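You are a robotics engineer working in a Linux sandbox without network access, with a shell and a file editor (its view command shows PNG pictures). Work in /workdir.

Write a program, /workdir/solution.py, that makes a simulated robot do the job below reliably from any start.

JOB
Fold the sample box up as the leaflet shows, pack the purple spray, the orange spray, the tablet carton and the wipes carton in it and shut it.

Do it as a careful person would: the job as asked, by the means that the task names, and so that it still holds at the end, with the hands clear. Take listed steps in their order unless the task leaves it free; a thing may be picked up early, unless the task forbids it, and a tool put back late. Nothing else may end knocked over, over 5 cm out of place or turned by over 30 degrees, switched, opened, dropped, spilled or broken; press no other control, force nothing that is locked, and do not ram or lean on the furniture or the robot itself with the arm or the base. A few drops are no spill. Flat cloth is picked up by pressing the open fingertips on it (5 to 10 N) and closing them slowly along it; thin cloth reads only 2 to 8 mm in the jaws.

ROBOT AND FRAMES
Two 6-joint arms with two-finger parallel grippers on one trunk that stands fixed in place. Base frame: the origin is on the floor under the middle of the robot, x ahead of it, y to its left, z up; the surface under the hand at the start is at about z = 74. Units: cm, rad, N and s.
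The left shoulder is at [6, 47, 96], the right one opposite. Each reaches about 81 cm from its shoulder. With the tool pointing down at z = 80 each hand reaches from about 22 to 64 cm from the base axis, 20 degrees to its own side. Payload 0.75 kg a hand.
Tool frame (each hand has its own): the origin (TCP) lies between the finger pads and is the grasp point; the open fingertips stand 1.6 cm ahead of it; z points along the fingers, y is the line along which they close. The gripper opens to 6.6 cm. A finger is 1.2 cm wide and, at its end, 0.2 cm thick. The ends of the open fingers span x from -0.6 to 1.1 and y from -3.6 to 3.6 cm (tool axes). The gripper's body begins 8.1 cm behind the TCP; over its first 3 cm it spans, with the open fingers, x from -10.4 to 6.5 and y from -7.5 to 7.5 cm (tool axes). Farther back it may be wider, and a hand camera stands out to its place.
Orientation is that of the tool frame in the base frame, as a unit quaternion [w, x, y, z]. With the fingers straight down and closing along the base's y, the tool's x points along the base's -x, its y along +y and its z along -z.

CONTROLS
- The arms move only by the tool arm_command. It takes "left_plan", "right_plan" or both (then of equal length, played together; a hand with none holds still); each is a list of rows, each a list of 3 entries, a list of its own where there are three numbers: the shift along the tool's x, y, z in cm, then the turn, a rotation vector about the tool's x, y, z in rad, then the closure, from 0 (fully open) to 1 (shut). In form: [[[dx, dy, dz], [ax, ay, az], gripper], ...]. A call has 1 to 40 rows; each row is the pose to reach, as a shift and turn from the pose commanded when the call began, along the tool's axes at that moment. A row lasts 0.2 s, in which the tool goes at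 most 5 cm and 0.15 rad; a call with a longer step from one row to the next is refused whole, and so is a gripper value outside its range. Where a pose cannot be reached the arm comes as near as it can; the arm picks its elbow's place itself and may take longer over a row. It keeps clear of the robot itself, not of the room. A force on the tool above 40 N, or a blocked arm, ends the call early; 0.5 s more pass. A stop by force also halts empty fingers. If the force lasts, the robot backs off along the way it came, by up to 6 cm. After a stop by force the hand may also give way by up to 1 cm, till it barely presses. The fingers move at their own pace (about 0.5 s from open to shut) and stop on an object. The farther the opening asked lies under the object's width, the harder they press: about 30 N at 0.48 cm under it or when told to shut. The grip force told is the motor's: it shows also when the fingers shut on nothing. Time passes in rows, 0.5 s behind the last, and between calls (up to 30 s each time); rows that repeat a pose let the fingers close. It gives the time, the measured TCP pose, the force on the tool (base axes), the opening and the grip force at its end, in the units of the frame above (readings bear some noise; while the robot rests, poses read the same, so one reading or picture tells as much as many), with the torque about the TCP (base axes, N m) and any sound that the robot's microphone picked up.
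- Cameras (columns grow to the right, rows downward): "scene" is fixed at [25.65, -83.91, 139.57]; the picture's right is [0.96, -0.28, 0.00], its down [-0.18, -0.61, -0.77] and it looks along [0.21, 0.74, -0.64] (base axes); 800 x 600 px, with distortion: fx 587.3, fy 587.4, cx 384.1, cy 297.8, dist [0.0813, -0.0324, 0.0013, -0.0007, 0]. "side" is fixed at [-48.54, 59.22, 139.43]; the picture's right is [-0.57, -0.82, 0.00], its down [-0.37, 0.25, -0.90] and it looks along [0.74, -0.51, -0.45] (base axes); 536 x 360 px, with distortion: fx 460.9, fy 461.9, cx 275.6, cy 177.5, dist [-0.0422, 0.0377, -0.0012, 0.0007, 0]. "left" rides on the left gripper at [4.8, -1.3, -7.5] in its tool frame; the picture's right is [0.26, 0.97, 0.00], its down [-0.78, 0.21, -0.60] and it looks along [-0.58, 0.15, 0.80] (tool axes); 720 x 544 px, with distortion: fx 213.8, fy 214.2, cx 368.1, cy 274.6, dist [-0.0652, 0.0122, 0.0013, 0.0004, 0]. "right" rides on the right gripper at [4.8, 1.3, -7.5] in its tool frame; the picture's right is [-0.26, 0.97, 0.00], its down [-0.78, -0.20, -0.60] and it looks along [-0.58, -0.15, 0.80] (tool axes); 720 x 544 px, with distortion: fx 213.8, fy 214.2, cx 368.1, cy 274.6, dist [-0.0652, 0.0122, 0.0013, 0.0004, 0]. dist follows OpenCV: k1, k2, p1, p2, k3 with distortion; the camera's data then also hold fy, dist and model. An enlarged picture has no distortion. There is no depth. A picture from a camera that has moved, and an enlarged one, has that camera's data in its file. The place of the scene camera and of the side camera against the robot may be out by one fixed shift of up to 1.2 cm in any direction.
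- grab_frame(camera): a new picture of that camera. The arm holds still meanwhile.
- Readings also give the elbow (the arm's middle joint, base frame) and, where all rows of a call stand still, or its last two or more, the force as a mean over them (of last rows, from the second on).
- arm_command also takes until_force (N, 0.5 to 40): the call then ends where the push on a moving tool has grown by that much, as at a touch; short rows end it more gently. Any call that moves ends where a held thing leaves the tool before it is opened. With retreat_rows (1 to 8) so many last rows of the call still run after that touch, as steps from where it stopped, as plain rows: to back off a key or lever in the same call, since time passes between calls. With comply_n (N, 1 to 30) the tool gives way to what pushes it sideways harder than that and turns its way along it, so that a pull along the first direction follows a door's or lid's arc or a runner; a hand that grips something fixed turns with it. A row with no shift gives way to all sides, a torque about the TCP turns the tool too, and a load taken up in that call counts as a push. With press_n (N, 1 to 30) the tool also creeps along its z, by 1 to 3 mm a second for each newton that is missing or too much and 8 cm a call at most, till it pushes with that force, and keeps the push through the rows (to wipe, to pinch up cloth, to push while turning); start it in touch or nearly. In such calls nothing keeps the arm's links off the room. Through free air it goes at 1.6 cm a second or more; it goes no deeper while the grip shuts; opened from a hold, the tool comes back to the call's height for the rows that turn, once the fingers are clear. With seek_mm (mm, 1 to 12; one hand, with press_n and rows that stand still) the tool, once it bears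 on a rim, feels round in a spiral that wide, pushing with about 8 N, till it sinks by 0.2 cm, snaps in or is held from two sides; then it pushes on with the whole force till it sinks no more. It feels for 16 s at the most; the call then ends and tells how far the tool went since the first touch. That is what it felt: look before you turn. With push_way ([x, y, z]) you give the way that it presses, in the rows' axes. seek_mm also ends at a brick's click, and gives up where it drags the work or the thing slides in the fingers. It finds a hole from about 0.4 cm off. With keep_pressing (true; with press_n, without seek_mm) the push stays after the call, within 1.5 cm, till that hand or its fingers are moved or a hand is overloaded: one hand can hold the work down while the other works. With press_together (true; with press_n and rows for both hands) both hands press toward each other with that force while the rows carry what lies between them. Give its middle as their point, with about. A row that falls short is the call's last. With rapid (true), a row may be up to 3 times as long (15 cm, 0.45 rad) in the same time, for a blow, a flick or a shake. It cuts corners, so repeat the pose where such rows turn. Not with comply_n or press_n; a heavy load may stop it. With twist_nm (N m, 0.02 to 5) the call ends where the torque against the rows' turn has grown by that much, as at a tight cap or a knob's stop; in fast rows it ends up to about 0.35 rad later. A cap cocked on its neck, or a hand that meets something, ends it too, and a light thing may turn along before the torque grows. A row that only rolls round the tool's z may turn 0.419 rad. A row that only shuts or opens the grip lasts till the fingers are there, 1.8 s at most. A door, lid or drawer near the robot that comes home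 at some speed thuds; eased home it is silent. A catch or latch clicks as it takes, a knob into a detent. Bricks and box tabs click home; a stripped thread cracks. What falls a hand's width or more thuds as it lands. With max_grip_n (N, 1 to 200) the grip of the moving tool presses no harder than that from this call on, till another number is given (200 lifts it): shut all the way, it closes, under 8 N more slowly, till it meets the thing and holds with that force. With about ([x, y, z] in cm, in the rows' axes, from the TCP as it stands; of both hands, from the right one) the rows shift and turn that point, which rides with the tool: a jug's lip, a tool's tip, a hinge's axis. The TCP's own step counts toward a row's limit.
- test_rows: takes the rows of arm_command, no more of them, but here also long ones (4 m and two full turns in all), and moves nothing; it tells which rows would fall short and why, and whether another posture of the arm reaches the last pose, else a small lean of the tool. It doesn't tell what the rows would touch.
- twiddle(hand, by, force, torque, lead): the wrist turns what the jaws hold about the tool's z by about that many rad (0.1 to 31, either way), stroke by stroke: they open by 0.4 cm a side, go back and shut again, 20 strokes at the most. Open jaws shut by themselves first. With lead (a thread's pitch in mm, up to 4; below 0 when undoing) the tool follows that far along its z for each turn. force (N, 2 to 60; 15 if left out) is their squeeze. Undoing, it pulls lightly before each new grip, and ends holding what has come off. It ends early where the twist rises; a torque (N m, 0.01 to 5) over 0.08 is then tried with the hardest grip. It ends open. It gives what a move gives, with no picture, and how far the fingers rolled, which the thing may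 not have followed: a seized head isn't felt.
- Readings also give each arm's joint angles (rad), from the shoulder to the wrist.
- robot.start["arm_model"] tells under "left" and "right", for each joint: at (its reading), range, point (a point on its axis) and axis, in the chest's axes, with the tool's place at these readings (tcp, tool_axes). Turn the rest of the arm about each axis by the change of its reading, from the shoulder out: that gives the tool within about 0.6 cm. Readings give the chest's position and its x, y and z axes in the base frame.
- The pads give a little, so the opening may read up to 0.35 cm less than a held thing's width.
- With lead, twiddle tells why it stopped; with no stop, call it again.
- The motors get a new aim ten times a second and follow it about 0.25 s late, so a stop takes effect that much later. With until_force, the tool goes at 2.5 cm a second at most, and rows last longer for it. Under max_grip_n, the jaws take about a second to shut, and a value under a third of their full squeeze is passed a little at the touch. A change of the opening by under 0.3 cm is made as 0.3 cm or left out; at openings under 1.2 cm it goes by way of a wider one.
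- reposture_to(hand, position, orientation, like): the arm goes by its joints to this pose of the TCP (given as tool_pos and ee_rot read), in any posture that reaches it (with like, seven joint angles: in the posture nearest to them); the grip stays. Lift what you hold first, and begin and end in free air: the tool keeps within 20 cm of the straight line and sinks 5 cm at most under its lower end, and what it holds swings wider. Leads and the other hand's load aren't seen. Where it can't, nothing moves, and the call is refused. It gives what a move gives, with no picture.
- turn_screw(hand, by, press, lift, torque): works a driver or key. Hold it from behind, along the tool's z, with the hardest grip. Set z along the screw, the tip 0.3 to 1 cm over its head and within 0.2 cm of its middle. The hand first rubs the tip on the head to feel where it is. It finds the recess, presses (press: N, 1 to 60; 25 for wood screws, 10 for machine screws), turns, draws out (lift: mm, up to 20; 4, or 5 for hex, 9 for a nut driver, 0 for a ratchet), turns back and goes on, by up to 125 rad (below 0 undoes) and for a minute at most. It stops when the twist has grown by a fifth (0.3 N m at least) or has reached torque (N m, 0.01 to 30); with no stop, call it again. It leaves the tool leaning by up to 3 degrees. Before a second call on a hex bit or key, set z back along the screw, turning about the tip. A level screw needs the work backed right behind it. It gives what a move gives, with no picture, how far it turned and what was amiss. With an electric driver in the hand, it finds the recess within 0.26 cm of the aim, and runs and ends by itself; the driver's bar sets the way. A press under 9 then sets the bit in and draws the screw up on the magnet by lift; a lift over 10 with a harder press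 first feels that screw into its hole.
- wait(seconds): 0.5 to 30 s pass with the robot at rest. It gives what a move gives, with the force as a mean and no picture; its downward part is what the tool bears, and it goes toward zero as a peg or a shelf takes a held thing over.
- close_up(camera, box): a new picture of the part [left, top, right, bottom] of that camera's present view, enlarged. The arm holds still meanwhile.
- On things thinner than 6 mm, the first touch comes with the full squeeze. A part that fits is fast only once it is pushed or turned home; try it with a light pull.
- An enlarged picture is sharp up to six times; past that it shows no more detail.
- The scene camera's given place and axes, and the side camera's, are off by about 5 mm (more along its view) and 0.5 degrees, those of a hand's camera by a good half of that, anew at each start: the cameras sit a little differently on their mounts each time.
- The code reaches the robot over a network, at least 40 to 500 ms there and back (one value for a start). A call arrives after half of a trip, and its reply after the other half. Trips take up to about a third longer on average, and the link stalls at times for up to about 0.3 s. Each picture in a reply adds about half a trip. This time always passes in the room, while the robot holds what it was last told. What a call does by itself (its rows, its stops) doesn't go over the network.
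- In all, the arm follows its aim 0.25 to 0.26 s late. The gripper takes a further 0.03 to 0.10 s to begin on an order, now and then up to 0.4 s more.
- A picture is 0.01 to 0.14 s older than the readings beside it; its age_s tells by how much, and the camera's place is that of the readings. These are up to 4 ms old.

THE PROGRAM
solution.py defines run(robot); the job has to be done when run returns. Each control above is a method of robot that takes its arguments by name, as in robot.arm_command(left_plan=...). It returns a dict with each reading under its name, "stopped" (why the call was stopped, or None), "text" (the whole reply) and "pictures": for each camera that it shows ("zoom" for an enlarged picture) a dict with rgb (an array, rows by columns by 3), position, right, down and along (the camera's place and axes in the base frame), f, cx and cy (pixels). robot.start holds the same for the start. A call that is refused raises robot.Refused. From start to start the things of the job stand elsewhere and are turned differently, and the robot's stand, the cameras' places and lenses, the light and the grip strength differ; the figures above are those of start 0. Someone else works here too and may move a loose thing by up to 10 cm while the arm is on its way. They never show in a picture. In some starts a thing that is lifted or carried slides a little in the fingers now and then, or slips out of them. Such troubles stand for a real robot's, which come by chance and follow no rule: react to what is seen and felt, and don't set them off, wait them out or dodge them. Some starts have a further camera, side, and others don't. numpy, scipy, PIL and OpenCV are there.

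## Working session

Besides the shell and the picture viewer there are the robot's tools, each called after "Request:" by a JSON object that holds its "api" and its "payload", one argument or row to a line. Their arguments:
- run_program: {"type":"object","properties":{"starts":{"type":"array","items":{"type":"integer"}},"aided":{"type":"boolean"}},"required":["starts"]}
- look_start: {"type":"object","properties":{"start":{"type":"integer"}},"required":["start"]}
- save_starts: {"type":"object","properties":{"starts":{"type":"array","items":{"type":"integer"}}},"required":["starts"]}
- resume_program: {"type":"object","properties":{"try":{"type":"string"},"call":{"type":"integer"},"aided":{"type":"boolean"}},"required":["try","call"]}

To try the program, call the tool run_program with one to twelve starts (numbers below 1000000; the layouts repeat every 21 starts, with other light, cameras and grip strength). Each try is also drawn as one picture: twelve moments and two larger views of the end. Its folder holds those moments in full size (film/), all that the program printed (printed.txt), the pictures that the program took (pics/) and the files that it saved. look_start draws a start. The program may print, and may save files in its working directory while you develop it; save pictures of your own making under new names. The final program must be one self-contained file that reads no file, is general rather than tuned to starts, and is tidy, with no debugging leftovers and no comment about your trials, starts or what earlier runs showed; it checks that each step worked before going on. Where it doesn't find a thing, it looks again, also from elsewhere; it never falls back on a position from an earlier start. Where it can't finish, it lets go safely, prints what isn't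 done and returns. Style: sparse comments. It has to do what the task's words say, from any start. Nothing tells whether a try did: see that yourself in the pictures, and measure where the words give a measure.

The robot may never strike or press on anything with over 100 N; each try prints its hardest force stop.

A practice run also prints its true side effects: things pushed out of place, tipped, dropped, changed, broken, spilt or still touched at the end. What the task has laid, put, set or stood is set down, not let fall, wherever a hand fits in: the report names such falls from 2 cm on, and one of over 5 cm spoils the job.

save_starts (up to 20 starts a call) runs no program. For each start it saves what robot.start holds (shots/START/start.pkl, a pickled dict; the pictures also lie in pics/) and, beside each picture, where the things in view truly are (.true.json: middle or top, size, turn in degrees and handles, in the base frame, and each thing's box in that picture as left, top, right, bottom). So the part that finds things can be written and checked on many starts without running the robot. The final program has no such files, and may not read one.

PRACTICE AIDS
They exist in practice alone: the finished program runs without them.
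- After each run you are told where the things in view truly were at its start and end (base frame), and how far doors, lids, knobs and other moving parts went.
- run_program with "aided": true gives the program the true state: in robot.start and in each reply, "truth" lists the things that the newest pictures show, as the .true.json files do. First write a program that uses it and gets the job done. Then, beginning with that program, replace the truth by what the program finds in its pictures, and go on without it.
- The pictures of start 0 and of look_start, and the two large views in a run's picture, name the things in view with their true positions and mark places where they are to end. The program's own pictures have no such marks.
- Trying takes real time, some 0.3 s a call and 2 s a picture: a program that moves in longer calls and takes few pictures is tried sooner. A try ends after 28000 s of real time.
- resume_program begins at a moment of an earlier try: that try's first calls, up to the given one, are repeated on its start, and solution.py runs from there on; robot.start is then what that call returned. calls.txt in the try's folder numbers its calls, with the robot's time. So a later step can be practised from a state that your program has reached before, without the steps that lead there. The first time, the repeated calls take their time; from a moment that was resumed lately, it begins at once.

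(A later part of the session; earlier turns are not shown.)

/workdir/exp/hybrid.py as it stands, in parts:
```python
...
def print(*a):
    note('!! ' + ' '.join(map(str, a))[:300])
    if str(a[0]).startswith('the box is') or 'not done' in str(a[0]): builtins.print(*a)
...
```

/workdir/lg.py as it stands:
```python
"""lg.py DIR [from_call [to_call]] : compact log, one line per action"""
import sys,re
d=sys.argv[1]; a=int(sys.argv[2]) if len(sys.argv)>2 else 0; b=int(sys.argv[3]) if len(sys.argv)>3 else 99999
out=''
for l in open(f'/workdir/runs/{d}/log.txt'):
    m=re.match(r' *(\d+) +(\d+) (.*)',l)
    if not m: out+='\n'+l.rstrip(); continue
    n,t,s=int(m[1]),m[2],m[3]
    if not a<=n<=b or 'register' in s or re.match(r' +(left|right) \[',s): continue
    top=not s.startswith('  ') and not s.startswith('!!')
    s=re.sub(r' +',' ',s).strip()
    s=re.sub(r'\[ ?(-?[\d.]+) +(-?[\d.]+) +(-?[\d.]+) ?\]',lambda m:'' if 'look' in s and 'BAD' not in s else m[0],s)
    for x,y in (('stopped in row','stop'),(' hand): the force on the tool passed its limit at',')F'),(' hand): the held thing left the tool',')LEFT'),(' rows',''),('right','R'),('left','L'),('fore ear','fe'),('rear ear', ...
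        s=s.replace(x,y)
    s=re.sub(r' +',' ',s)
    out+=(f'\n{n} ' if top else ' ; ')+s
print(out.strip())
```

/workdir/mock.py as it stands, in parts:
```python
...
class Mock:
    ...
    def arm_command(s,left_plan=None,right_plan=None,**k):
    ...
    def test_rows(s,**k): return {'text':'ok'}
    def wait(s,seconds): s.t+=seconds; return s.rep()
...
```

```bash
cd /workdir && python3 lg.py 114_start100 780 | cut -c1-1200 | head -20
```

```text
791 prise L + 8.0 12 ; down (36.9,-9.6,10) f4 rim2 i1 s+89 s-90 ; up (37.0,-9.6,10) f58 rim8 i7 s+89 s-90 fe+91 fe-87 ; lk2 (37.0,-9.6,10) f26 rim1 i1 s+89 s-90 ; lk2 (39.0,-3.4,0) s-89
837 drag R to (39.0,-3.0,0) (39.0,-3.4,0) s+89 s-89
850 roll L 0 ; m-0.07 [0.3 0.31] ; op 0.24 0N (39.1,-3.5,-1) f60 rim8 i7 ; op 4.68 0N (39.1,-3.6,-1) f91 rim11 i9 ; op 6.12 0N (39.1,-3.6,-1) f91 rim45 i12 ; op 4.74 1N (39.1,-3.6,-1) f88 rim96 i13 ; op 4.08 3N (39.0,-3.6,-1) f89 rim98 i57 ; op 2.73 3N (39.0,-3.6,-1) f89 rim97 i61 ; op 1.8 24N (39.0,-3.5,-1) f89 rim84 i81 ; pinch op 0.87 32N (39.0,-3.5,-1) f90 rim69 i111 ; seat op 0.9 clicks 0 (39.0,-3.5,-1) f90 rim80 i101 ; seat op 0.93 clicks 0 (39.0,-3.5,-1) f90 rim80 i101 ; seat op 0.93 clicks 0 (39.0,-3.5,-1) f90 rim80 i101 ; seat op 0.96 clicks 0 (39.0,-3.5,-1) f90 rim80 i100 ; lk3 {'rim': 5,'i': -31,'fe-': -4} (38.8,-3.7,-1) f90 rim80 i99 s+92 s-90 ; lk1 {'rim': 8,'i': -28,'fe-': -5} (38.8,-3.7,-1)
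910 roll L 0 ; m-0.11 [-0.05 0.26] ; op 3.3 0N (38.8,-3.7,-1) f90 rim81 i98 ; op 2.7 0N (38.8,-3.7,-1) f90 rim81 i98 ; op 0.93 12N (38.8,-3.7,-1) f90 rim81 i99 ; pinch op 0.87 33N (38.8,-3.7,-1) f90 rim81 i99 ; seat op 0.9 clicks 0 (38.8,-3.7,-1) f90 rim82 i99 ; seat op 0.93 clicks 0 (38.8,-3.7,-1) f90 rim82 i99 ; seat op 0.93 clicks 0 (38.8,-3.7,-1) f90 rim82 i98 ; seat op 0.9 clicks 0 (38.8,-3.7,-1) f90 rim82 i98 ; lk3 {'i': -28,'fe-': -6} (38.7,-4.0,-1) f90 rim82 i97 s+92 s-90 ; lk1 {'rim': 4,'i': -26,'fe-': -5} (38.7,-4.0,-1)
962 roll L 0 ; m-0.11 [0.12 0.21] ; op 3.36 0N (38.7,-3.9,-1) f90 rim82 i96 ; op 2.64 0N (38.7,-3.9,-1) f90 rim82 i96 ; op 1.02 3N (38.7,-3.9,-1) f90 rim83 i98 ; pinch op 0.87 33N (38.7,-3.9,-1) f90 rim82 i99 ; seat op 0.9 clicks 0 (38.7,-3.9,-1) f90 rim82 i98 ; seat op 0.93 clicks 0 (38.7,-3.9,-1) f90 rim82 i98 ; seat op 0.93 clicks 0 (38.7,-3.9,-1) f90 rim82 i98 ; seat op 0.93 clicks 0 (38.7,-3.9,-1) f90 rim82 i98 ; lk3 {'rim': 8,'i': -37,'fe-': -6} (38.6,-4.1,-1) f90 rim82 i97 s+92 s-90 ; lk1 {'rim': 7,'i': -37,'fe-': -5} (38.6,-4.1,-1)
1014 roll L 0 ; m-0.14 [0.11 0.26] ; op 3.27 0N (38.6,-4.0,-1) f90 rim83 i96 ; op 2.67 0N (38.6,-4.0,-1) f90 rim83 i96 ; op 1.05 4N (38.6,-4.0,-1) f90 rim84 i96 ; pinch op 0.87 33N (38.6,-4.0,0) f90 rim83 i98 ; seat op 0.9 clicks 0 (38.5,-4.0,0) f90 rim83 i97 ; seat op 0.93 clicks 0 (38.5,-4.0,0) f90 rim83 i97 ; seat op 0.93 clicks 0 (38.5,-4.0,0) f90 rim83 i97 ; seat op 0.93 clicks 0 (38.5,-4.0,0) f90 rim83 i97 ; lk3 {'i': -31,'fe-': -6} (38.4,-4.2,0) f89 rim83 i96 s+92 s-90 ; lk1 {'i': -32,'fe-': -5} (38.4,-4.2,0)
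1066 roll L 0 ; m-0.13 [0.22 0.03] ; op 3.3 0N (38.5,-4.1,0) f89 rim83 i96 ; op 2.7 0N (38.5,-4.1,0) f89 rim83 i96 ; resent 5 ; op 0.93 11N (38.5,-4.1,0) f90 rim84 i97 ; pinch op 0.87 33N (38.3,-4.3,0) f90 rim83 i97 ; seat op 0.9 clicks 0 (38.4,-4.4,0) f90 rim84 i97 ; seat op 0.93 clicks 0 (38.4,-4.4,0) f90 rim84 i97 ; seat op 0.93 clicks 0 (38.3,-4.2,0) f90 rim84 i96 ; seat op 0.93 clicks 0 (38.3,-4.2,0) f90 rim84 i96 ; lk3 {'i': -25,'fe-': -6} (38.5,-4.8,0) f89 rim84 i95 s+92 s-90 ; lk1 {'i': -22,'fe-': -5} (38.5,-4.8,0)
1119 roll L 0 ; m-0.19 [0.05 0.21] ; op 3.33 0N (38.5,-4.7,0) f89 rim84 i95 ; op 2.73 0N (38.5,-4.7,0) f89 rim84 i95 ; op 1.05 3N (38.5,-4.7,0) f90 rim85 i95 ; pinch op 0.9 31N (38.5,-4.7,0) f90 rim84 i96 ; seat op 0.9 clicks 0 (38.4,-4.7,0) f90 rim84 i96 ; seat op 0.93 clicks 0 (38.4,-4.7,0) f90 rim84 i96 ; seat op 0.9 clicks 0 (38.4,-4.7,0) f90 rim85 i96 ; seat op 0.9 clicks 0 (38.4,-4.7,0) f90 rim85 i96 ; lk3 {'rim': 7,'i': -43,'fe-': -6} (38.3,-4.8,0) f89 rim84 i95 s+92 s-90 ; lk1 {'rim': 10,'i': -41,'fe-': -5} (38.3,-4.8,0)
1171 roll L 0 ; m-0.15 [0.34 0.03] ; op 3.33 0N (38.4,-4.8,0) f89 rim84 i95 ; op 2.73 0N (38.4,-4.8,0) f89 rim84 i95 ; resent 5 ; op 0.93 11N (38.4,-4.8,0) f90 rim85 i96 ; pinch op 0.87 33N (38.4,-4.8,0) f90 rim85 i96 ; seat op 0.96 clicks 0 (38.4,-4.8,0) f90 rim85 i95 ; seat op 0.93 clicks 0 (38.4,-4.7,1) f90 rim85 i95 ; seat op 0.93 clicks 0 (38.4,-4.7,1) f90 rim85 i95 ; seat op 0.93 clicks 0 (38.4,-4.7,1) f90 rim85 i95 ; lk3 {'i': -32,'fe-': -6} (38.4,-5.1,1) f89 rim85 i94 s+92 s-90 ; !! the f wall does not lock; not done: folding it,packing it,shutting it
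```

```bash
cd /workdir && for d in runs/10[2-9]_start* runs/11[0-4]_start*; do if [ -f $d/log.txt ]; then s=$(grep 'seat op' $d/log.txt | sed -E 's/.*clicks ([0-9]+).*/\1/' | tr '\n' ' '); [ -n "$s" ] && echo "$(basename $d): $s"; fi; done; sed -n 878,895p runs/114_start96/calls.txt | cut -c1-300; cat exp/hybrid.py | head -120
```

```text
102_start42: 0 2 
102_start43: 2 
102_start44: 2 
102_start45: 2 
102_start46: 2 
102_start47: 2 
102_start48: 2 
102_start49: 2 
103_start50: 2 
103_start51: 0 0 0 0 2 
103_start52: 2 
103_start53: 0 2 
103_start54: 2 
103_start55: 2 
103_start65: 2 
103_start68: 2 
104_start56: 2 
104_start58: 2 
104_start59: 2 
104_start60: 2 
104_start61: 2 
104_start63: 2 
104_start64: 2 
104_start66: 0 2 
104_start67: 2 
104_start69: 2 
104_start70: 2 
112_start71: 2 
112_start72: 2 
112_start73: 2 
112_start74: 2 
112_start75: 2 
112_start76: 2 
112_start77: 2 
112_start78: 2 
112_start79: 2 
112_start80: 2 
113_start81: 2 
113_start82: 2 
113_start84: 0 0 2 
113_start85: 2 
113_start86: 2 
113_start87: 2 
113_start88: 2 
113_start89: 2 
113_start90: 2 
113_start91: 2 
114_start100: 0 0 0 0 0 0 0 0 0 0 0 0 0 0 0 0 0 0 0 0 0 0 0 0 0 0 0 0 
114_start101: 0 2 
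114_start92: 2 
114_start93: 0 2 
114_start94: 2 
114_start95: 0 2 
114_start96: 0 0 0 0 0 0 0 0 0 0 0 0 0 0 0 0 0 0 0 0 0 0 0 0 0 0 0 0 
114_start97: 2 
114_start98: 2 
114_start99: 2 
878 1197.9 s test_rows
879 1200.5 s arm_command
880 1200.8 s test_rows
881 1202.3 s arm_command
882 1202.6 s test_rows
883 1204.0 s arm_command
884 1204.4 s test_rows
885 1206.2 s arm_command
886 1206.5 s test_rows
887 1208.0 s arm_command
888 1208.3 s test_rows
889 1209.7 s arm_command
890 1210.0 s test_rows
891 1211.4 s arm_command
892 1211.7 s test_rows
893 1213.6 s arm_command
894 1214.0 s test_rows
895 1215.6 s arm_command


# ================= debugging harness (truth-checked vision, logging, dumps)
import pickle, time, builtins
TRUE = {'front': 'front wall', 'rim': 'wall top', 'inner': 'inner wall', 'back': 'back wall', 'lid': 'lid', 'flap': 'lid flap'}
for m, sd in (('+', 'left'), ('-', 'right')):
    TRUE.update({'side' + m: sd + ' side', 'fore ear' + m: sd + ' front ear', 'rear ear' + m: sd + ' back ear', 'wing' + m: sd + ' lid wing'})
np.set_printoptions(precision=2, suppress=True, linewidth=200)
ALL_VIEWS, OVERRIDE = False, False
class Spy:
    def __init__(s, robot):
        s.robot, s.start, s.Refused, s.T, s.t, s.n = robot, robot.start, robot.Refused, {}, 0, 0
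        s.mock = type(robot).__name__ == 'Mock'; s.take(robot.start)
    def take(s, r):
        s.T.update({t['name']: t for t in r.get('truth', [])}); s.t = r.get('time_s', s.t)
        for p in r.get('pictures', {}).values(): p['call'] = s.n
    def __getattr__(s, name):
        def call(**k):
            s.n += 1; r = getattr(s.robot, name)(**k); s.take(r); return r
        return call
def true_box():
    T = SPY.T
    if 'sample box' not in T: return None
    return Box(*T['sample box']['centre'][:2], wrap(T['sample box']['yaw'] - 180), {k: T.get('sample box ' + n, {'now': 0})['now'] for k, n in ((k, TRUE[k]) for k in CREASES)})
def true_item(kind):
    g = SPY.T.get(kind.name)
    return g and Item(kind, *g['centre'][:2], g['yaw'] + 90 * bool(kind.grasp))
def brief(box, names=None):
    return f'({box.x:.1f},{box.y:.1f},{box.yaw:.0f}) ' + ' '.join(f'{k}={v:.0f}' for k, v in box.angles.items() if (k in names if names is not None else abs(v) > 1))
def note(text, names=None, item=None):
    if names is not None and true_box(): text += ' | ' + brief(true_box(), names)
    if item and true_item(item.kind):
        g = true_item(item.kind); text += f" | err {item.x - g.x:.1f},{item.y - g.y:.1f},{wrap(item.yaw - g.yaw, 360 if g.round else 180):.0f} true {g.x:.1f},{g.y:.1f},{SPY.T[g.kind.name]['centre'][2]},{g.yaw:.0f} tilt {SPY.T[g.kind.name]['tilt']}"
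    with open('log.txt', 'a') as f: f.write(f'{SPY.n:4d} {SPY.t:4.0f} {text}\n')
def print(*a):
    note('!! ' + ' '.join(map(str, a))[:300])
    if str(a[0]).startswith('the box is') or 'not done' in str(a[0]): builtins.print(*a)
def dump(what):
    with open('dump.pkl', 'ab') as f: pickle.dump(what, f)
def recipe(v):
    return dict(v.recipe, slack=v.slack)
PlainEyes = Eyes
class Eyes(PlainEyes):
    def view(self, camera, picture=None):
        picture = picture or self.robot.grab_frame(camera=camera)['pictures'][camera]
        v = super().view(camera, picture)
        v.recipe = dict(camera=camera, call=picture.get('call'), white=self.white[camera], R=v.R, t=v.t, parts=self.robot_parts(camera), q=camera in HANDS and self.body.arm[camera].q)
        return v
    def debug(self, what):
        if true_box():
            note(f'home {brief(self.plan.box)}', [])
    def survey(self):
        if SPY.mock:
            self.plan.home = self.plan.box = true_box(); self.plan.table_edge = SPY.robot.edge
            for h in HANDS:
                self.plan.park(h)
                for pose in self.lookouts(h, 11): self.visit(h, pose)
                self.plan.park(h)
            return
        super().survey()
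        def tell():
            note(f'surveyed {brief(self.plan.box)} {self.plan.box.yaw:.2f} edge {self.plan.table_edge} fixed {list(self.fixed)} n {[self.sighted(h) for h in HANDS]} misfit {np.sqrt((self.misfit[39:] ** 2).mean()):.2f}', [])
            for h in HANDS: note(f'   {h} {self.errors[h] * np.repeat([57.3, 57.3, 1, 57.3, 1, 57.3], 3)}')
        tell()
        dump(dict(what='survey', errors=dict(self.errors), fixed=self.fixed, home=vars(self.plan.home), edge=self.plan.table_edge, sightings=[tuple(s) for s in self.sightings], truth=true_box() and vars(true_box())))
    def look(self, hand, changed=()):
        if SPY.mock:
            if 'front' in changed and 'rim' in changed and self.plan.box.angles['front'] > 45:
                self.rolls = getattr(self, 'rolls', 0) + 1
                if self.rolls > 1: self.plan.box, self.body.clicks = self.plan.box.folded(LOCKED), 2
            if len(changed) == 3 and changed[0] in SIDES and abs(self.plan.box.angles[changed[1]]) < 5: self.plan.box = self.plan.box.folded({n: np.random.uniform(-42, -15) for n in changed[1:]})
            self.plan.box = self.plan.box.stepped(np.random.randn(17) * np.array([0.1] * 3 + [1.0 if n in changed else 0.05 for n in CREASES]) * SPY.robot.noise)
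            return
        guess, cache, lost = self.plan.box, [], None
        def tap(source):
            def views(hand):
                for v in source(self, hand):
                    cache.append(v); yield v
            return views
        self.views, self.fresh_views = tap(PlainEyes.views), tap(PlainEyes.fresh_views)
        try: super().look(hand, changed)
        except Trouble as why: lost = why
        used = len(cache)
        got, true = self.plan.box, true_box()
        dump(dict(what='look', guess=(guess.x, guess.y, guess.yaw, guess.angles), true=true and (true.x, true.y, true.yaw, true.angles), changed=list(changed), clutter=self.clutter(), views=[recipe(v) for v in cache], used=used))
        if lost:
            note(f'   look {used} LOST', changed); raise lost
        if not true: return note(f'   look {used} {brief(got, changed)}')
        err = np.array([got.x - true.x, got.y - true.y, got.yaw - true.yaw]) - self.bias
        off = {n: round(got.angles[n] - true.angles[n]) for n in CREASES if abs(got.angles[n] - true.angles[n]) > 4}
        bad = np.abs(err[:2]).max() > 0.5 or abs(err[2]) > 2
        if changed or bad or off: note(f'   look {used} {"BAD " * bool(bad)}{err} {off or ""}', changed)
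    def bias(self):
        home, true = self.plan.home, self.true_home
        return np.array([home.x - true.x, home.y - true.y, home.yaw - true.yaw])
    def __init__(self, planner):
        super().__init__(planner); self.true_home = true_box()
        if SPY.mock: SPY.robot.plan = planner
plain_spot, plain_run = spot, run
def spot(views, kind):
    if SPY.mock: return next((i for i in SPY.robot.plan.contents() if i.kind == kind), None) or SPY.robot.items.setdefault(kind, true_item(kind))
    item = plain_spot(views, kind)
    dump(dict(what='spot', kind=kind.name, got=item and tuple(item[1:]), true=SPY.T.get(kind.name), views=[recipe(v) for v in views]))
    return item
def run(robot):
    global SPY
    SPY = Spy(robot)
    if SPY.mock:
        plain_put, plain_forget = Packer.placing, Packer.forget_load
        def placing(self, *a):
            r = plain_put(self, *a); self.slot = r[1] and r[1].args; return r
        def forget(self):
            it = self.slot; d = self.plan.box.R @ EY * max(self.plan.box.local(it.points())[:, 1].max() - 5.4, 0) * self.within(it, 8.2, 7.3, 6.95)
            robot.items[self.held[2]] = it._replace(x=it.x - d[0], y=it.y - d[1]); plain_forget(self)
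        Packer.placing, Packer.forget_load, Packer.has = placing, forget, lambda *a: True
        Eyes.view = lambda *a: type('V', (), {'cover': lambda *a: 0})(); Worker.too_high = lambda *a: 0.0; Worker.astray = lambda *a: np.zeros(3)
    try: plain_run(SPY)
    except Exception:
        import traceback
```

```bash
cd /workdir && for r in 114_start101 114_start93 114_start95 113_start84 103_start51 103_start53 104_start66 114_start92 114_start94 114_start97 114_start96 114_start100; do echo $r; grep -E 'seat op|pinch op' runs/$r/log.txt | head -7; done; diff tmp/sol_113.py tmp/sol_114.py | head -150
```

```text
114_start101
 965  976   pinch op 0.89 27N | (37.9,-10.9,-1) front=90 rim=68 inner=112
 971  980   seat op 0.92 clicks 0 | (37.9,-10.9,-1) front=90 rim=79 inner=102
 973  982   seat op 0.92 clicks 2 | (37.9,-10.9,-1) front=90 rim=80 inner=101
114_start93
 809  852   pinch op 0.86 33N | (40.3,-11.1,-3) front=90 rim=67 inner=113
 815  856   seat op 0.9 clicks 0 | (40.2,-11.1,-3) front=90 rim=79 inner=102
 817  857   seat op 0.94 clicks 2 | (40.2,-11.1,-3) front=90 rim=79 inner=101
114_start95
 939 1009   pinch op 0.87 30N | (39.0,-9.5,0) front=90 rim=67 inner=113
 945 1013   seat op 0.92 clicks 0 | (39.0,-9.5,0) front=90 rim=77 inner=103
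 947 1014   seat op 0.94 clicks 2 | (39.0,-9.5,0) front=90 rim=80 inner=101
113_start84
 756  854   pinch op 0.99 17N | (41.1,-10.7,-1) front=90 rim=70 inner=108
 762  859   seat op 1.01 clicks 0 | (41.1,-10.7,-1) front=90 rim=69 inner=110
 764  860   seat op 0.94 clicks 0 | (41.1,-10.7,-1) front=90 rim=79 inner=102
 766  862   seat op 0.94 clicks 2 | (41.1,-10.7,-1) front=90 rim=80 inner=101
103_start51
 823  882   pinch op 1.2 18N | (34.4,-4.9,0) front=89 rim=72 inner=101
 829  887   seat op 1.24 clicks 0 | (34.4,-4.9,0) front=90 rim=70 inner=104
 831  888   seat op 1.28 clicks 0 | (34.4,-4.9,0) front=90 rim=70 inner=104
 833  890   seat op 1.32 clicks 0 | (34.4,-4.9,0) front=89 rim=70 inner=104
 835  891   seat op 1.34 clicks 0 | (34.4,-4.9,0) front=90 rim=70 inner=105
 881  933   pinch op 0.9 22N | (34.4,-4.9,0) front=90 rim=79 inner=101
 887  938   seat op 0.9 clicks 2 | (34.4,-4.9,0) front=90 rim=80 inner=101
103_start53
1154 1291   pinch op 0.87 33N | (37.7,-10.4,1) front=90 rim=68 inner=112
1160 1296   seat op 0.92 clicks 0 | (37.7,-10.4,1) front=90 rim=78 inner=102
1162 1297   seat op 0.92 clicks 2 | (37.7,-10.4,1) front=90 rim=80 inner=101
104_start66
 820 1252   pinch op 0.88 27N | (38.8,-12.9,-1) front=90 rim=69 inner=111
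 826 1258   seat op 0.92 clicks 0 | (38.8,-12.9,-1) front=90 rim=78 inner=102
 828 1261   seat op 0.95 clicks 2 | (38.8,-12.9,-1) front=90 rim=80 inner=100
114_start92
 764  960   pinch op 0.88 25N | (35.9,-5.5,0) front=90 rim=70 inner=110
 770  965   seat op 0.9 clicks 2 | (35.9,-5.5,-1) front=90 rim=80 inner=101
114_start94
 936 1071   pinch op 0.89 33N | (36.4,-11.8,-1) front=90 rim=70 inner=110
 942 1076   seat op 0.93 clicks 2 | (36.4,-11.7,-1) front=90 rim=80 inner=101
114_start97
 826  867   pinch op 0.88 29N | (38.0,-10.2,0) front=90 rim=70 inner=110
 832  871   seat op 0.92 clicks 2 | (38.0,-10.2,0) front=90 rim=79 inner=101
114_start96
 879 1200   pinch op 0.9 21N | (36.3,-10.1,-2) front=90 rim=70 inner=110
 885 1206   seat op 0.92 clicks 0 | (36.3,-10.1,-2) front=90 rim=79 inner=101
 887 1208   seat op 0.92 clicks 0 | (36.3,-10.1,-2) front=90 rim=80 inner=101
 889 1210   seat op 0.92 clicks 0 | (36.3,-10.1,-2) front=90 rim=80 inner=100
 891 1211   seat op 0.92 clicks 0 | (36.3,-10.1,-2) front=90 rim=80 inner=100
 930 1258   pinch op 0.9 20N | (36.3,-10.2,-2) front=90 rim=80 inner=100
 936 1264   seat op 0.92 clicks 0 | (36.3,-10.1,-2) front=90 rim=80 inner=100
114_start100
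 874  978   pinch op 0.87 32N | (39.0,-3.5,-1) front=90 rim=69 inner=111
 880  982   seat op 0.9 clicks 0 | (39.0,-3.5,-1) front=90 rim=80 inner=101
 882  984   seat op 0.93 clicks 0 | (39.0,-3.5,-1) front=90 rim=80 inner=101
 884  985   seat op 0.93 clicks 0 | (39.0,-3.5,-1) front=90 rim=80 inner=101
 886  987   seat op 0.96 clicks 0 | (39.0,-3.5,-1) front=90 rim=80 inner=100
 926 1028   pinch op 0.87 33N | (38.8,-3.7,-1) front=90 rim=81 inner=99
 932 1032   seat op 0.9 clicks 0 | (38.8,-3.7,-1) front=90 rim=82 inner=99
1703a1704
>                 self.plan.barred += [choice.place] * (drags_left < 3)
```

```bash
cd /workdir && cat > solution.py <<'E'
def run(robot):
    def show(tag, r):
        print(tag, [l for l in r['text'].splitlines() if 'heard' in l or 'click' in l or l.startswith('time')], [k for k in r if 'heard' in k or 'sound' in k])
    show('start', robot.start)
    r = robot.test_rows(left_plan=[[[0, 0, 0], [0, 0, 0], 1]])
    show('test', r); print(r['text'])
    show('wait', robot.wait(seconds=1))
E
python3 lg.py 103_start51 800 900 | cut -c1-1200; python3 lg.py 114_start95 1500 | tail -8 | cut -c1-1500
```

```text
; m-0.09 [-0. 0.24] ; op 0.36 0N (34.4,-5.0,0) f60 rim8 i7 ; op 4.62 0N (34.4,-5.0,0) f91 rim12 i10 ; op 6.08 1N (34.4,-5.0,0) f91 rim43 i13 ; op 4.68 0N (34.4,-5.0,0) f85 rim93 i16 ; op 4.16 3N (34.4,-5.0,0) f88 rim97 i56 ; op 2.8 2N (34.4,-5.0,0) f89 rim97 i61 ; op 2.04 20N (34.4,-5.0,0) f89 rim93 i67 ; pinch op 1.2 18N (34.4,-4.9,0) f89 rim72 i101 ; seat op 1.24 clicks 0 (34.4,-4.9,0) f90 rim70 i104 ; seat op 1.28 clicks 0 (34.4,-4.9,0) f90 rim70 i104 ; seat op 1.32 clicks 0 (34.4,-4.9,0) f89 rim70 i104 ; seat op 1.34 clicks 0 (34.4,-4.9,0) f90 rim70 i105 ; resent 2 ; lk3 {'rim': 6,'i': -66,'fe-': -5} (34.4,-5.0,0) f90 rim76 i103 s+90 s-88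 ; lk2 {'rim': 4,'i': -67,'fe-': -5} (34.4,-5.0,0)
863 roll L 0 ; m-0.17 [ 0.1 -0.11] ; op 4.16 0N (34.4,-4.9,0) f90 rim76 i102 ; op 4.16 0N (34.4,-4.9,0) f90 rim76 i102 ; op 2.68 0N (34.4,-4.9,0) f90 rim77 i102 ; op 1.06 3N (34.4,-4.9,0) f90 rim78 i101 ; pinch op 0.9 22N (34.4,-4.9,0) f90 rim79 i101 ; seat op 0.9 clicks 2 (34.4,-4.9,0) f90 rim80 i101
1508 pick L orange spray (Grip(spin0,lean0,along0,width3.1),0) err 0.7,-0.3,1 true 35.8,13.7,76.1,3 tilt 90 ; between True err 0.8,-0.1,3 true 35.8,13.7,76.1,3 tilt 90 ; mL0.28 [-0.06 0.13] ; gripped 2.96 17.3N [-0.21 0.31] err 0.6,-0.6,2 true 35.9,14.0,76.2,2 tilt 90 ; lk2 {'rim': -7,'i': 7,'flap': -6,'w-': 4} (31.3,-1.4,-10)
1525 put [-1.3 -1.91 0.3 ] -0 cost 7.9 op 2.95 err 0.8,-0.2,1 true 28.9,-3.1,83.0,-12 tilt 89 ; down 0.04 off [-0.06 -0.04] [ 0.09 -0.09] op 2.95 err 0.7,-0.1,1 true 29.0,-3.2,75.8,-12 tilt 90 ; check orange spray True [-1.58 -2. 0.3 ] -1 err 0.4,-0.2,0 true 29.1,-3.2,75.8,-12 tilt 90 ; check tablet carton False [13.09 25.27 0.3 ] -57 err 0.1,-0.8,-6 true 48.8,21.5,75.1,118 tilt 0
1546 pick L tablet carton (Grip(spin0,lean0,along0,width4.0),0) err 0.3,-0.4,-1 true 48.8,21.5,75.1,118 tilt 0 ; between True err 0.3,-0.3,-1 true 48.8,21.5,75.1,118 tilt 0 ; mL-0.39 [-0.17 0.3 ] ; gripped 3.91 7.7N [-0.23 0.3 ] err 0.4,-0.4,-1 true 48.7,21.5,75.2,118 tilt 0 ; lk3 {'rim': -6,'i': 7,'flap': -5} (31.3,-1.5,-10)
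1564 put [-3.8 3.62 0.3 ] 90 cost 0.0 op 3.91 err 0.1,-0.2,-1 true 28.3,2.5,81.9,-100 tilt 0 ; down 0.24 off [-0.03 0.02] [ 0.19 -0.28] op 3.93 err 0.2,1.1,-1 true 28.2,1.2,75.4,-100 tilt 0 ; check tablet carton True [-3.52 2.29 0.3 ] 90 err 0.2,-0.2,-0 true 28.2,1.2,75.4,-100 tilt 0 ; check wipes carton False [21.93 25.39 0.3 ] 72 err 0.2,-0.7,-2 true 57.4,19.8,75.0,63 tilt 0
1587 pick L wipes carton (Grip(spin270,lean-24,along0,width6.0),0) err 0.3,-0.5,0 true 57.4,19.8,75.0,63 tilt 0 ; between True err 0.1,-0.6,-1 true 57.4,19.8,75.0,63 tilt 0 ; mL-0.34 [0.09 0.3 ] ; gripped 5.88 7.7N [0.42 0.13] err -0.0,-0.8,0 true 57.7,20.1,75.1,63 tilt 1 ; lk2 {'rim': -6,'i': 7} (31.3,-1.6,-10)
1604 put [3.57 3.36 0.3 ] 1 cost 0.3 op 5.88 err 0.1,0.1,1 true 35.6,0.6,81.0,-11 tilt 1 ; down 0.54 off [ 0.28 -0.25] [ 0.28 -0.38] op 5.9 err 0.0,0.5,1 true 35.7,0.2,75.3,-11 tilt 0 ; check wipes carton True [3.85 2.35 0.3 ] 1 err 0.1,-0.6,0 true 35.7,0.3,75.3,-11 tilt 0 ; check purple spray True [-0.24 -6.36 0.3 ] -177 err -0.1,-0.6,4 true 30.2,-7.5,75.9,168 tilt 90 ; check orange spray True [-1.53 -2.77 0.3 ] -2 err 0.3,-0.5,-3 true 29.2,-3.8,75.8,-10 tilt 90 ; check tablet carton True [-3.38 1.93 0.3 ] 90 err 0.2,-0.3,-1 true 28.4,1.0,75.4,-100 tilt 0 ; check wipes carton True [3.85 2.39 0.3 ] 1 err 0.1,-0.6,1 true 35.7,0.3,75.3,-11 tilt 0 ; lk4 {'rim': -6,'i': 6} (31.5,-1.8,-11) back26 lid-1 flap69 ; lk1 {'rim': -8,'i': 5,'re-': -4} (31.5,-1.8,-11)
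1638 push -12 -45 0 -46 (31.5,-1.8,-11) back26 lid-1 flap69 re+85 re-89 w+92 w-91 ; mL-0.06 [ 0.22 -0.18] ; ajar 89390 (31.6,-2.0,-11) back90 lid61 flap69 s+89 s-89 w+92 w-91 ; caught (31.6,-1.9,-11) back90 lid63 flap70 ; tuck [0. 0. 0.] (31.5,-1.8,-10) back90 lid66 flap109 ; tuck [0. 0. 0.] (31.5,-1.8,-11) back90 lid78 flap108 ; rolled (31.5,-1.7,-10) back90 lid86 flap94 ; pressed 0.08 (31.5,-1.7,-10) back90 lid91 flap89 w+92 w-91 ; lk2 {'f': 4,'rim': -8,'i': 5,'re+': -5,'re-': -4} (31.6,-1.8,-11) lid91 ; !! the box is folded,packed and shut
```

Request:
{"api": "resume_program", "payload": {
  "try": "114_start96",
  "call": 885
}}

```text
start 96: the program ran to its end; ended at 1208 s after 2 calls; force stops 2, the hardest at 40 N; side effects: sample box is still touched; sample box front is still touched; sample box inner is still touched; picture: runs/115_start96/film.png
truly, at the start (base frame, cm): sample box middle [43.3, -13.0, 74.1], turned -166.0 degrees; purple spray middle [35.7, 20.6, 76.1], turned -85.0 degrees; sample box inside top [43.3, -13.2, 74.3], turned -166.0 degrees; orange spray middle [36.3, 14.2, 76.1], turned -85.0 degrees; tablet carton middle [55.4, 9.2, 75.1], turned 5.0 degrees; wipes carton middle [59.6, 18.4, 75.0], turned -99.0 degrees; bottle rest middle [35.9, 17.4, 74.6], turned -85.0 degrees; sample box inner wall middle [39.5, 2.5, 74.1], turned to 0.0 degrees (shut 90.0, open 0.0); sample box right front ear middle [29.1, -5.5, 74.1], turned to -0.0 degrees (shut 90.0, open 0.0); sample box right side middle [31.6, -15.9, 74.1], turned to 0.0 degrees (shut 90.0, open 0.0); sample box wall top middle [40.2, -0.1, 74.1], turned to -0.0 degrees (shut 90.0, open 0.0); sample box front wall middle [40.8, -2.8,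 74.1], turned to -0.0 degrees (shut 90.0, open 0.0); sample box left front ear middle [52.5, 0.2, 74.1], turned to -0.0 degrees (shut 90.0, open 0.0); sample box right back ear middle [34.1, -26.1, 74.1], turned to 0.0 degrees (shut 90.0, open 0.0); sample box back wall middle [45.8, -23.3, 74.1], turned to -0.0 degrees (shut 90.0, open 0.0); sample box right lid wing middle [37.5, -36.0, 74.1], turned to 0.0 degrees (shut 90.0, open 0.0)
truly, at the end (base frame, cm): sample box middle [36.3, -10.1, 74.1], turned 178.0 degrees; purple spray middle [35.7, 20.6, 76.1], turned -85.0 degrees; sample box inside top [36.3, -10.3, 74.3], turned 178.0 degrees; orange spray middle [36.3, 14.2, 76.1], turned -85.0 degrees; tablet carton middle [55.4, 9.2, 75.1], turned 5.0 degrees; wipes carton middle [59.6, 18.4, 75.0], turned -99.0 degrees; sample box inner wall middle [36.6, -2.6, 76.7], turned to 101.0 degrees (shut 90.0, open 0.0); sample box front wall middle [36.6, -2.0, 76.6], turned to 90.5 degrees (shut 90.0, open 0.0); sample box wall top middle [36.6, -2.4, 79.0], turned to 79.4 degrees (shut 90.0, open 0.0); sample box right front ear middle [29.9, -2.1, 76.6], turned to 90.0 degrees (shut 90.0, open 0.0); sample box back wall middle [35.9, -20.7, 74.1], turned to 0.0 degrees (shut 90.0, open 0.0); sample box right back ear middle [29.1, -17.6, 76.6], turned to 91.7 degrees (shut 90.0, open 0.0); sample box left back ear middle [43.0, -18.4, 76.5], turned to 86.0 degrees (shut 90.0, open 0.0); sample box left front ear middle [43.3, -2.6, 76.5], turned to 90.0 degrees (shut 90.0, open 0.0); sample box right side middle [26.6, -9.8, 76.6], turned to 89.0 degrees (shut 90.0, open 0.0); sample box left side middle [46.0, -10.5, 76.6], turned to 90.1 degrees (shut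 90.0, open 0.0)
truly, parts that move: sample box inner wall turns from 90 (shut) to 0 (open) degrees: 0 at the start, 0 to 109.8 on the way, 101 at the end; sample box right front ear turns from 90 (shut) to 0 (open) degrees: -0 at the start, -77.5 to 170.4 on the way, 90 at the end; sample box right side turns from 90 (shut) to 0 (open) degrees: 0 at the start, 0 to 161.2 on the way, 89 at the end; sample box wall top turns from 90 (shut) to 0 (open) degrees: -0 at the start, -0.1 to 97.7 on the way, 79.4 at the end; sample box front wall turns from 90 (shut) to 0 (open) degrees: -0 at the start, -3.3 to 90.6 on the way, 90.5 at the end; sample box left front ear turns from 90 (shut) to 0 (open) degrees: -0 at the start, -76 to 172 on the way, 90 at the end; sample box right back ear turns from 90 (shut) to 0 (open) degrees: 0 at the start, -77.5 to 172 on the way, 91.7 at the end; sample box back wall turns from 90 (shut) to 0 (open) degrees: -0 at the start, -0.5 to 0.5 on the way, 0 at the end
start ['time_s: 1206.2'] []
test [] []
every row is in reach
wait ['time_s: 1208.3'] []
```

```bash
cd /workdir && cat > solution.py <<'E'
import numpy as np
from scipy.spatial.transform import Rotation
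def run(robot):
    def show(tag, r):
        T = {t['name']: t for t in r.get('truth', [])}
        print(tag, [l for l in r['text'].splitlines() if 'heard' in l or 'click' in l], r['left_tool_pos'], r['left_force'], r['left_opening'], r['stopped'] if 'stopped' in r else '',
              [(T[n]['now'], T[n]['centre'][2]) for n in ('sample box front wall', 'sample box wall top', 'sample box inner wall') if n in T])
    r = robot.start
    show('start', r)
    R = Rotation.from_quat(np.roll(r['left_ee_rot'], -1)).as_matrix()
    down = R.T @ [0, 0, -1.0]
    for d in (0.3, 0.4, 0.4, 0.4, 0.4):
        r = robot.arm_command(left_plan=[[(down * d).tolist(), [0, 0, 0], 1]] * 4)
        show(f'down {d}', r)
        if r['stopped']: break
    r = robot.arm_command(left_plan=[[(-down * 2.0).tolist(), [0, 0, 0], 1]] * 4)
    show('back', r)
    r = robot.arm_command(left_plan=[[[0, 0, 0], [0, 0, 0], 1]] * 4, max_grip_n=200)
    for d in (0.5,) * 8:
        r = robot.arm_command(left_plan=[[(-down * d).tolist(), [0, 0, 0], 1]] * 3)
        show(f'up {d}', r)
        if r['stopped']: break
E
```

```text
(no output)
```

Request:
{"api": "resume_program", "payload": {
  "try": "114_start96",
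  "call": 885,
  "aided": true
}}

```text
start 96: the program ran to its end; ended at 1229 s after 15 calls; force stops 0; side effects: sample box is still touched; sample box front is still touched; sample box inner is still touched; picture: runs/116_start96/film.png
truly, at the start (base frame, cm): sample box middle [43.3, -13.0, 74.1], turned -166.0 degrees; purple spray middle [35.7, 20.6, 76.1], turned -85.0 degrees; sample box inside top [43.3, -13.2, 74.3], turned -166.0 degrees; orange spray middle [36.3, 14.2, 76.1], turned -85.0 degrees; tablet carton middle [55.4, 9.2, 75.1], turned 5.0 degrees; wipes carton middle [59.6, 18.4, 75.0], turned -99.0 degrees; bottle rest middle [35.9, 17.4, 74.6], turned -85.0 degrees; sample box inner wall middle [39.5, 2.5, 74.1], turned to 0.0 degrees (shut 90.0, open 0.0); sample box right front ear middle [29.1, -5.5, 74.1], turned to -0.0 degrees (shut 90.0, open 0.0); sample box right side middle [31.6, -15.9, 74.1], turned to 0.0 degrees (shut 90.0, open 0.0); sample box wall top middle [40.2, -0.1, 74.1], turned to -0.0 degrees (shut 90.0, open 0.0); sample box front wall middle [40.8, -2.8, 74.1], turned to -0.0 degrees (shut 90.0, open 0.0); sample box left front ear middle [52.5, 0.2, 74.1], turned to -0.0 degrees (shut 90.0, open 0.0); sample box right back ear middle [34.1, -26.1, 74.1], turned to 0.0 degrees (shut 90.0, open 0.0); sample box back wall middle [45.8, -23.3, 74.1], turned to -0.0 degrees (shut 90.0, open 0.0); sample box right lid wing middle [37.5, -36.0, 74.1], turned to 0.0 degrees (shut 90.0, open 0.0)
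truly, at the end (base frame, cm): sample box middle [35.9, -9.6, 74.9], turned -180.0 degrees; purple spray middle [35.7, 20.6, 76.1], turned -85.0 degrees; sample box inside top [35.9, -9.8, 75.0], turned -180.0 degrees; orange spray middle [36.3, 14.2, 76.1], turned -85.0 degrees; tablet carton middle [55.4, 9.2, 75.1], turned 5.0 degrees; wipes carton middle [59.6, 18.4, 75.0], turned -99.0 degrees; sample box front wall middle [35.9, -1.7, 78.1], turned to 89.6 degrees (shut 90.0, open 0.0); sample box inner wall middle [35.9, -2.4, 78.2], turned to 101.0 degrees (shut 90.0, open 0.0); sample box wall top middle [35.9, -2.3, 80.5], turned to 79.4 degrees (shut 90.0, open 0.0); sample box back wall middle [36.0, -20.2, 74.1], turned to 5.4 degrees (shut 90.0, open 0.0); sample box right back ear middle [29.0, -17.6, 76.6], turned to 91.7 degrees (shut 90.0, open 0.0); sample box left back ear middle [42.9, -17.8, 76.5], turned to 86.0 degrees (shut 90.0, open 0.0); sample box left front ear middle [42.6, -2.0, 78.0], turned to 89.6 degrees (shut 90.0, open 0.0); sample box right side middle [26.3, -9.9, 77.3], turned to 89.0 degrees (shut 90.0, open 0.0); sample box left side middle [45.6, -9.8, 77.3], turned to 90.1 degrees (shut 90.0, open 0.0); sample box lid middle [36.1, -30.2, 74.1], turned to -0.0 degrees (shut 90.0, open 0.0)
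truly, parts that move: sample box inner wall turns from 90 (shut) to 0 (open) degrees: 0 at the start, 0 to 101 on the way, 101 at the end; sample box right front ear turns from 90 (shut) to 0 (open) degrees: -0 at the start, -0 to -0 on the way, -0 at the end; sample box right side turns from 90 (shut) to 0 (open) degrees: 0 at the start, 0 to 89 on the way, 89 at the end; sample box wall top turns from 90 (shut) to 0 (open) degrees: -0 at the start, -0 to 79.4 on the way, 79.4 at the end; sample box front wall turns from 90 (shut) to 0 (open) degrees: -0 at the start, -0 to 90.5 on the way, 89.6 at the end; sample box left front ear turns from 90 (shut) to 0 (open) degrees: -0 at the start, -0 to 90 on the way, 89.6 at the end; sample box right back ear turns from 90 (shut) to 0 (open) degrees: 0 at the start, 0 to 91.7 on the way, 91.7 at the end; sample box back wall turns from 90 (shut) to 0 (open) degrees: -0 at the start, -0 to 5.4 on the way, 5.4 at the end
start [] [34.93, -2.98, 77.61] [-3.6, 5.2, 13.9] 0.92 None [(90.5, 76.6), (79.4, 79.0), (101.0, 76.7)]
down 0.3 [] [34.94, -2.98, 77.59] [-2.7, 1.5, 15.1] 0.92 None [(90.5, 76.6), (79.4, 79.0), (101.0, 76.7)]
down 0.4 [] [35.0, -2.98, 77.11] [-2.6, 3.3, 15.4] 0.92 None [(90.5, 76.6), (79.4, 79.0), (101.0, 76.7)]
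down 0.4 [] [35.0, -2.99, 76.74] [-4.2, 12.1, 15.1] 0.92 None [(90.5, 76.6), (79.4, 79.0), (101.0, 76.7)]
down 0.4 [] [35.0, -2.97, 76.27] [-5.0, 12.3, 15.5] 0.92 None [(90.5, 76.6), (79.4, 79.0), (101.0, 76.7)]
down 0.4 [] [35.02, -3.0, 76.14] [-7.2, 16.3, 19.3] 0.92 None [(90.5, 76.6), (79.4, 79.0), (101.0, 76.7)]
back [] [34.94, -2.94, 76.17] [9.6, -25.6, 0.4] 0.92 None [(90.3, 76.6), (79.4, 79.0), (101.0, 76.7)]
up 0.5 [] [34.81, -2.81, 76.16] [8.2, -15.2, 0.5] 0.9 None [(90.4, 76.6), (79.4, 79.0), (101.0, 76.7)]
up 0.5 [] [34.68, -2.71, 76.17] [6.8, -18.8, -2.6] 0.9 None [(90.4, 76.6), (79.4, 79.0), (101.0, 76.7)]
up 0.5 [] [34.56, -2.64, 76.19] [7.5, -22.7, -5.7] 0.9 None [(90.4, 76.6), (79.4, 79.0), (101.0, 76.7)]
up 0.5 [] [34.49, -2.61, 76.45] [9.9, -28.6, -8.5] 0.9 None [(90.1, 76.9), (79.4, 79.3), (101.0, 77.0)]
up 0.5 [] [34.48, -2.57, 76.71] [10.1, -28.2, -8.8] 0.9 None [(90.0, 77.1), (79.4, 79.6), (101.0, 77.2)]
up 0.5 [] [34.43, -2.57, 77.07] [10.4, -30.6, -9.6] 0.87 None [(89.7, 77.5), (79.4, 79.9), (101.0, 77.6)]
up 0.5 [] [34.42, -2.55, 77.32] [9.9, -28.1, -10.3] 0.87 None [(89.6, 77.8), (79.4, 80.2), (101.0, 77.9)]
up 0.5 [] [34.31, -2.55, 77.64] [10.4, -29.7, -12.0] 0.87 None [(89.6, 78.1), (79.4, 80.5), (101.0, 78.2)]
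```

```bash
cd /workdir && cat > solution.py <<'E'
import numpy as np
from scipy.spatial.transform import Rotation
def run(robot):
    def show(tag, r):
        T = {t['name']: t for t in r.get('truth', [])}
        print(tag, [l for l in r['text'].splitlines() if 'heard' in l or 'click' in l], r['left_tool_pos'], r['left_force'], r['left_opening'], r['stopped'] if 'stopped' in r else '',
              [(T[n]['now'], T[n]['centre'][2]) for n in ('sample box front wall', 'sample box wall top', 'sample box inner wall') if n in T])
    r = robot.start
    show('start', r)
    R = Rotation.from_quat(np.roll(r['left_ee_rot'], -1)).as_matrix()
    down = R.T @ [0, 0, -1.0]
    r = robot.arm_command(left_plan=[[[0, 0, 0], [0, 0, 0], 1]] * 4, max_grip_n=200)
    show('grip', r)
    for d in (0.4,) * 8:
        r = robot.arm_command(left_plan=[[(down * d).tolist(), [0, 0, 0], 1]] * 4)
        show(f'down {d}', r)
        if r['stopped']: break
E
```

```text
(no output)
```

Request:
{"api": "resume_program", "payload": {
  "try": "114_start96",
  "call": 883,
  "aided": true
}}

```text
start 96: the program ran to its end; ended at 1212 s after 5 calls; force stops 3, the hardest at 40 N; side effects: sample box is still touched; sample box front is still touched; sample box inner is still touched; picture: runs/117_start96/film.png
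truly, at the start (base frame, cm): sample box middle [43.3, -13.0, 74.1], turned -166.0 degrees; purple spray middle [35.7, 20.6, 76.1], turned -85.0 degrees; sample box inside top [43.3, -13.2, 74.3], turned -166.0 degrees; orange spray middle [36.3, 14.2, 76.1], turned -85.0 degrees; tablet carton middle [55.4, 9.2, 75.1], turned 5.0 degrees; wipes carton middle [59.6, 18.4, 75.0], turned -99.0 degrees; bottle rest middle [35.9, 17.4, 74.6], turned -85.0 degrees; sample box inner wall middle [39.5, 2.5, 74.1], turned to 0.0 degrees (shut 90.0, open 0.0); sample box right front ear middle [29.1, -5.5, 74.1], turned to -0.0 degrees (shut 90.0, open 0.0); sample box right side middle [31.6, -15.9, 74.1], turned to 0.0 degrees (shut 90.0, open 0.0); sample box wall top middle [40.2, -0.1, 74.1], turned to -0.0 degrees (shut 90.0, open 0.0); sample box front wall middle [40.8, -2.8, 74.1], turned to -0.0 degrees (shut 90.0, open 0.0); sample box left front ear middle [52.5, 0.2, 74.1], turned to -0.0 degrees (shut 90.0, open 0.0); sample box right back ear middle [34.1, -26.1, 74.1], turned to 0.0 degrees (shut 90.0, open 0.0); sample box back wall middle [45.8, -23.3, 74.1], turned to -0.0 degrees (shut 90.0, open 0.0); sample box right lid wing middle [37.5, -36.0, 74.1], turned to 0.0 degrees (shut 90.0, open 0.0)
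truly, at the end (base frame, cm): sample box middle [36.5, -10.3, 74.1], turned 177.0 degrees; purple spray middle [35.7, 20.6, 76.1], turned -85.0 degrees; sample box inside top [36.5, -10.4, 74.3], turned 177.0 degrees; orange spray middle [36.3, 14.2, 76.1], turned -85.0 degrees; tablet carton middle [55.4, 9.2, 75.1], turned 5.0 degrees; wipes carton middle [59.6, 18.4, 75.0], turned -99.0 degrees; sample box inner wall middle [36.8, -2.8, 76.7], turned to 101.0 degrees (shut 90.0, open 0.0); sample box front wall middle [36.9, -2.1, 76.6], turned to 90.5 degrees (shut 90.0, open 0.0); sample box wall top middle [36.8, -2.5, 79.0], turned to 79.4 degrees (shut 90.0, open 0.0); sample box right front ear middle [30.1, -2.2, 76.6], turned to 90.0 degrees (shut 90.0, open 0.0); sample box back wall middle [36.0, -20.8, 74.2], turned to 0.0 degrees (shut 90.0, open 0.0); sample box right back ear middle [29.2, -17.7, 76.6], turned to 91.7 degrees (shut 90.0, open 0.0); sample box left back ear middle [43.1, -18.6, 76.5], turned to 86.0 degrees (shut 90.0, open 0.0); sample box left front ear middle [43.6, -2.8, 76.5], turned to 90.0 degrees (shut 90.0, open 0.0); sample box right side middle [26.8, -9.8, 76.6], turned to 89.0 degrees (shut 90.0, open 0.0); sample box left side middle [46.1, -10.7, 76.6], turned to 90.1 degrees (shut 90.0, open 0.0)
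truly, parts that move: sample box inner wall turns from 90 (shut) to 0 (open) degrees: 0 at the start, 0 to 109.8 on the way, 101 at the end; sample box right front ear turns from 90 (shut) to 0 (open) degrees: -0 at the start, -77.5 to 170.4 on the way, 90 at the end; sample box right side turns from 90 (shut) to 0 (open) degrees: 0 at the start, 0 to 161.2 on the way, 89 at the end; sample box wall top turns from 90 (shut) to 0 (open) degrees: -0 at the start, -0.1 to 97.7 on the way, 79.4 at the end; sample box front wall turns from 90 (shut) to 0 (open) degrees: -0 at the start, -3.3 to 90.6 on the way, 90.5 at the end; sample box left front ear turns from 90 (shut) to 0 (open) degrees: -0 at the start, -76 to 172 on the way, 90 at the end; sample box right back ear turns from 90 (shut) to 0 (open) degrees: 0 at the start, -77.5 to 172 on the way, 91.7 at the end; sample box back wall turns from 90 (shut) to 0 (open) degrees: -0 at the start, -0.5 to 0.5 on the way, 0 at the end
start [] [34.92, -2.98, 77.61] [-7.0, 22.5, 8.6] 0.92 None [(90.5, 76.6), (79.4, 79.0), (101.0, 76.7)]
grip [] [34.93, -2.99, 77.61] [-7.4, 23.1, 8.6] 0.9 None [(90.5, 76.6), (79.4, 79.0), (101.0, 76.7)]
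down 0.4 [] [34.95, -3.01, 77.6] [-7.1, 18.8, 13.1] 0.9 None [(90.5, 76.6), (79.4, 79.0), (101.0, 76.7)]
down 0.4 [] [34.98, -3.05, 77.61] [-10.0, 24.7, 16.9] 0.9 None [(90.5, 76.6), (79.4, 79.0), (101.0, 76.7)]
down 0.4 [] [35.08, -3.11, 77.6] [-12.8, 29.4, 20.3] 0.9 None [(90.5, 76.6), (79.4, 79.0), (101.0, 76.7)]
down 0.4 [] [35.15, -3.13, 77.59] [1.4, -8.4, 0.1] 0.9 stopped in row 2 (left hand): the force on the tool passed its limit at 40 N (the readings are from after the stop); the commanded pose is now the measured one [(90.5, 76.6), (79.4, 79.0), (101.0, 76.7)]
```

```bash
cd /workdir && cat > solution.py <<'E'
import numpy as np
from scipy.spatial.transform import Rotation
def run(robot):
    def show(tag, r):
        T = {t['name']: t for t in r.get('truth', [])}
        print(tag, [l for l in r['text'].splitlines() if 'heard' in l or 'click' in l], r['left_tool_pos'], r['left_force'], r['left_opening'], r['stopped'] if 'stopped' in r else '',
              [(T[n]['now'], T[n]['centre'][2]) for n in ('sample box front wall', 'sample box wall top', 'sample box inner wall') if n in T])
    r = robot.start
    show('start', r)
    R = Rotation.from_quat(np.roll(r['left_ee_rot'], -1)).as_matrix()
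    down = R.T @ [0, 0, -1.0]
    r = robot.arm_command(left_plan=[[[0, 0, 0], [0, 0, 0], 1]] * 4)
    show('still', r)
    r = robot.arm_command(left_plan=[[(down * d).tolist(), [0, 0, 0], 1] for d in (0, 0, 0, 0, 0.3, 0.6, 0.9, 1.2, 1.5, 1.5, 1.5, 1.5, 1.5, 1.5)], max_grip_n=10)
    show('push', r)
    show('wait', robot.wait(seconds=2))
E
```

```text
(no output)
```

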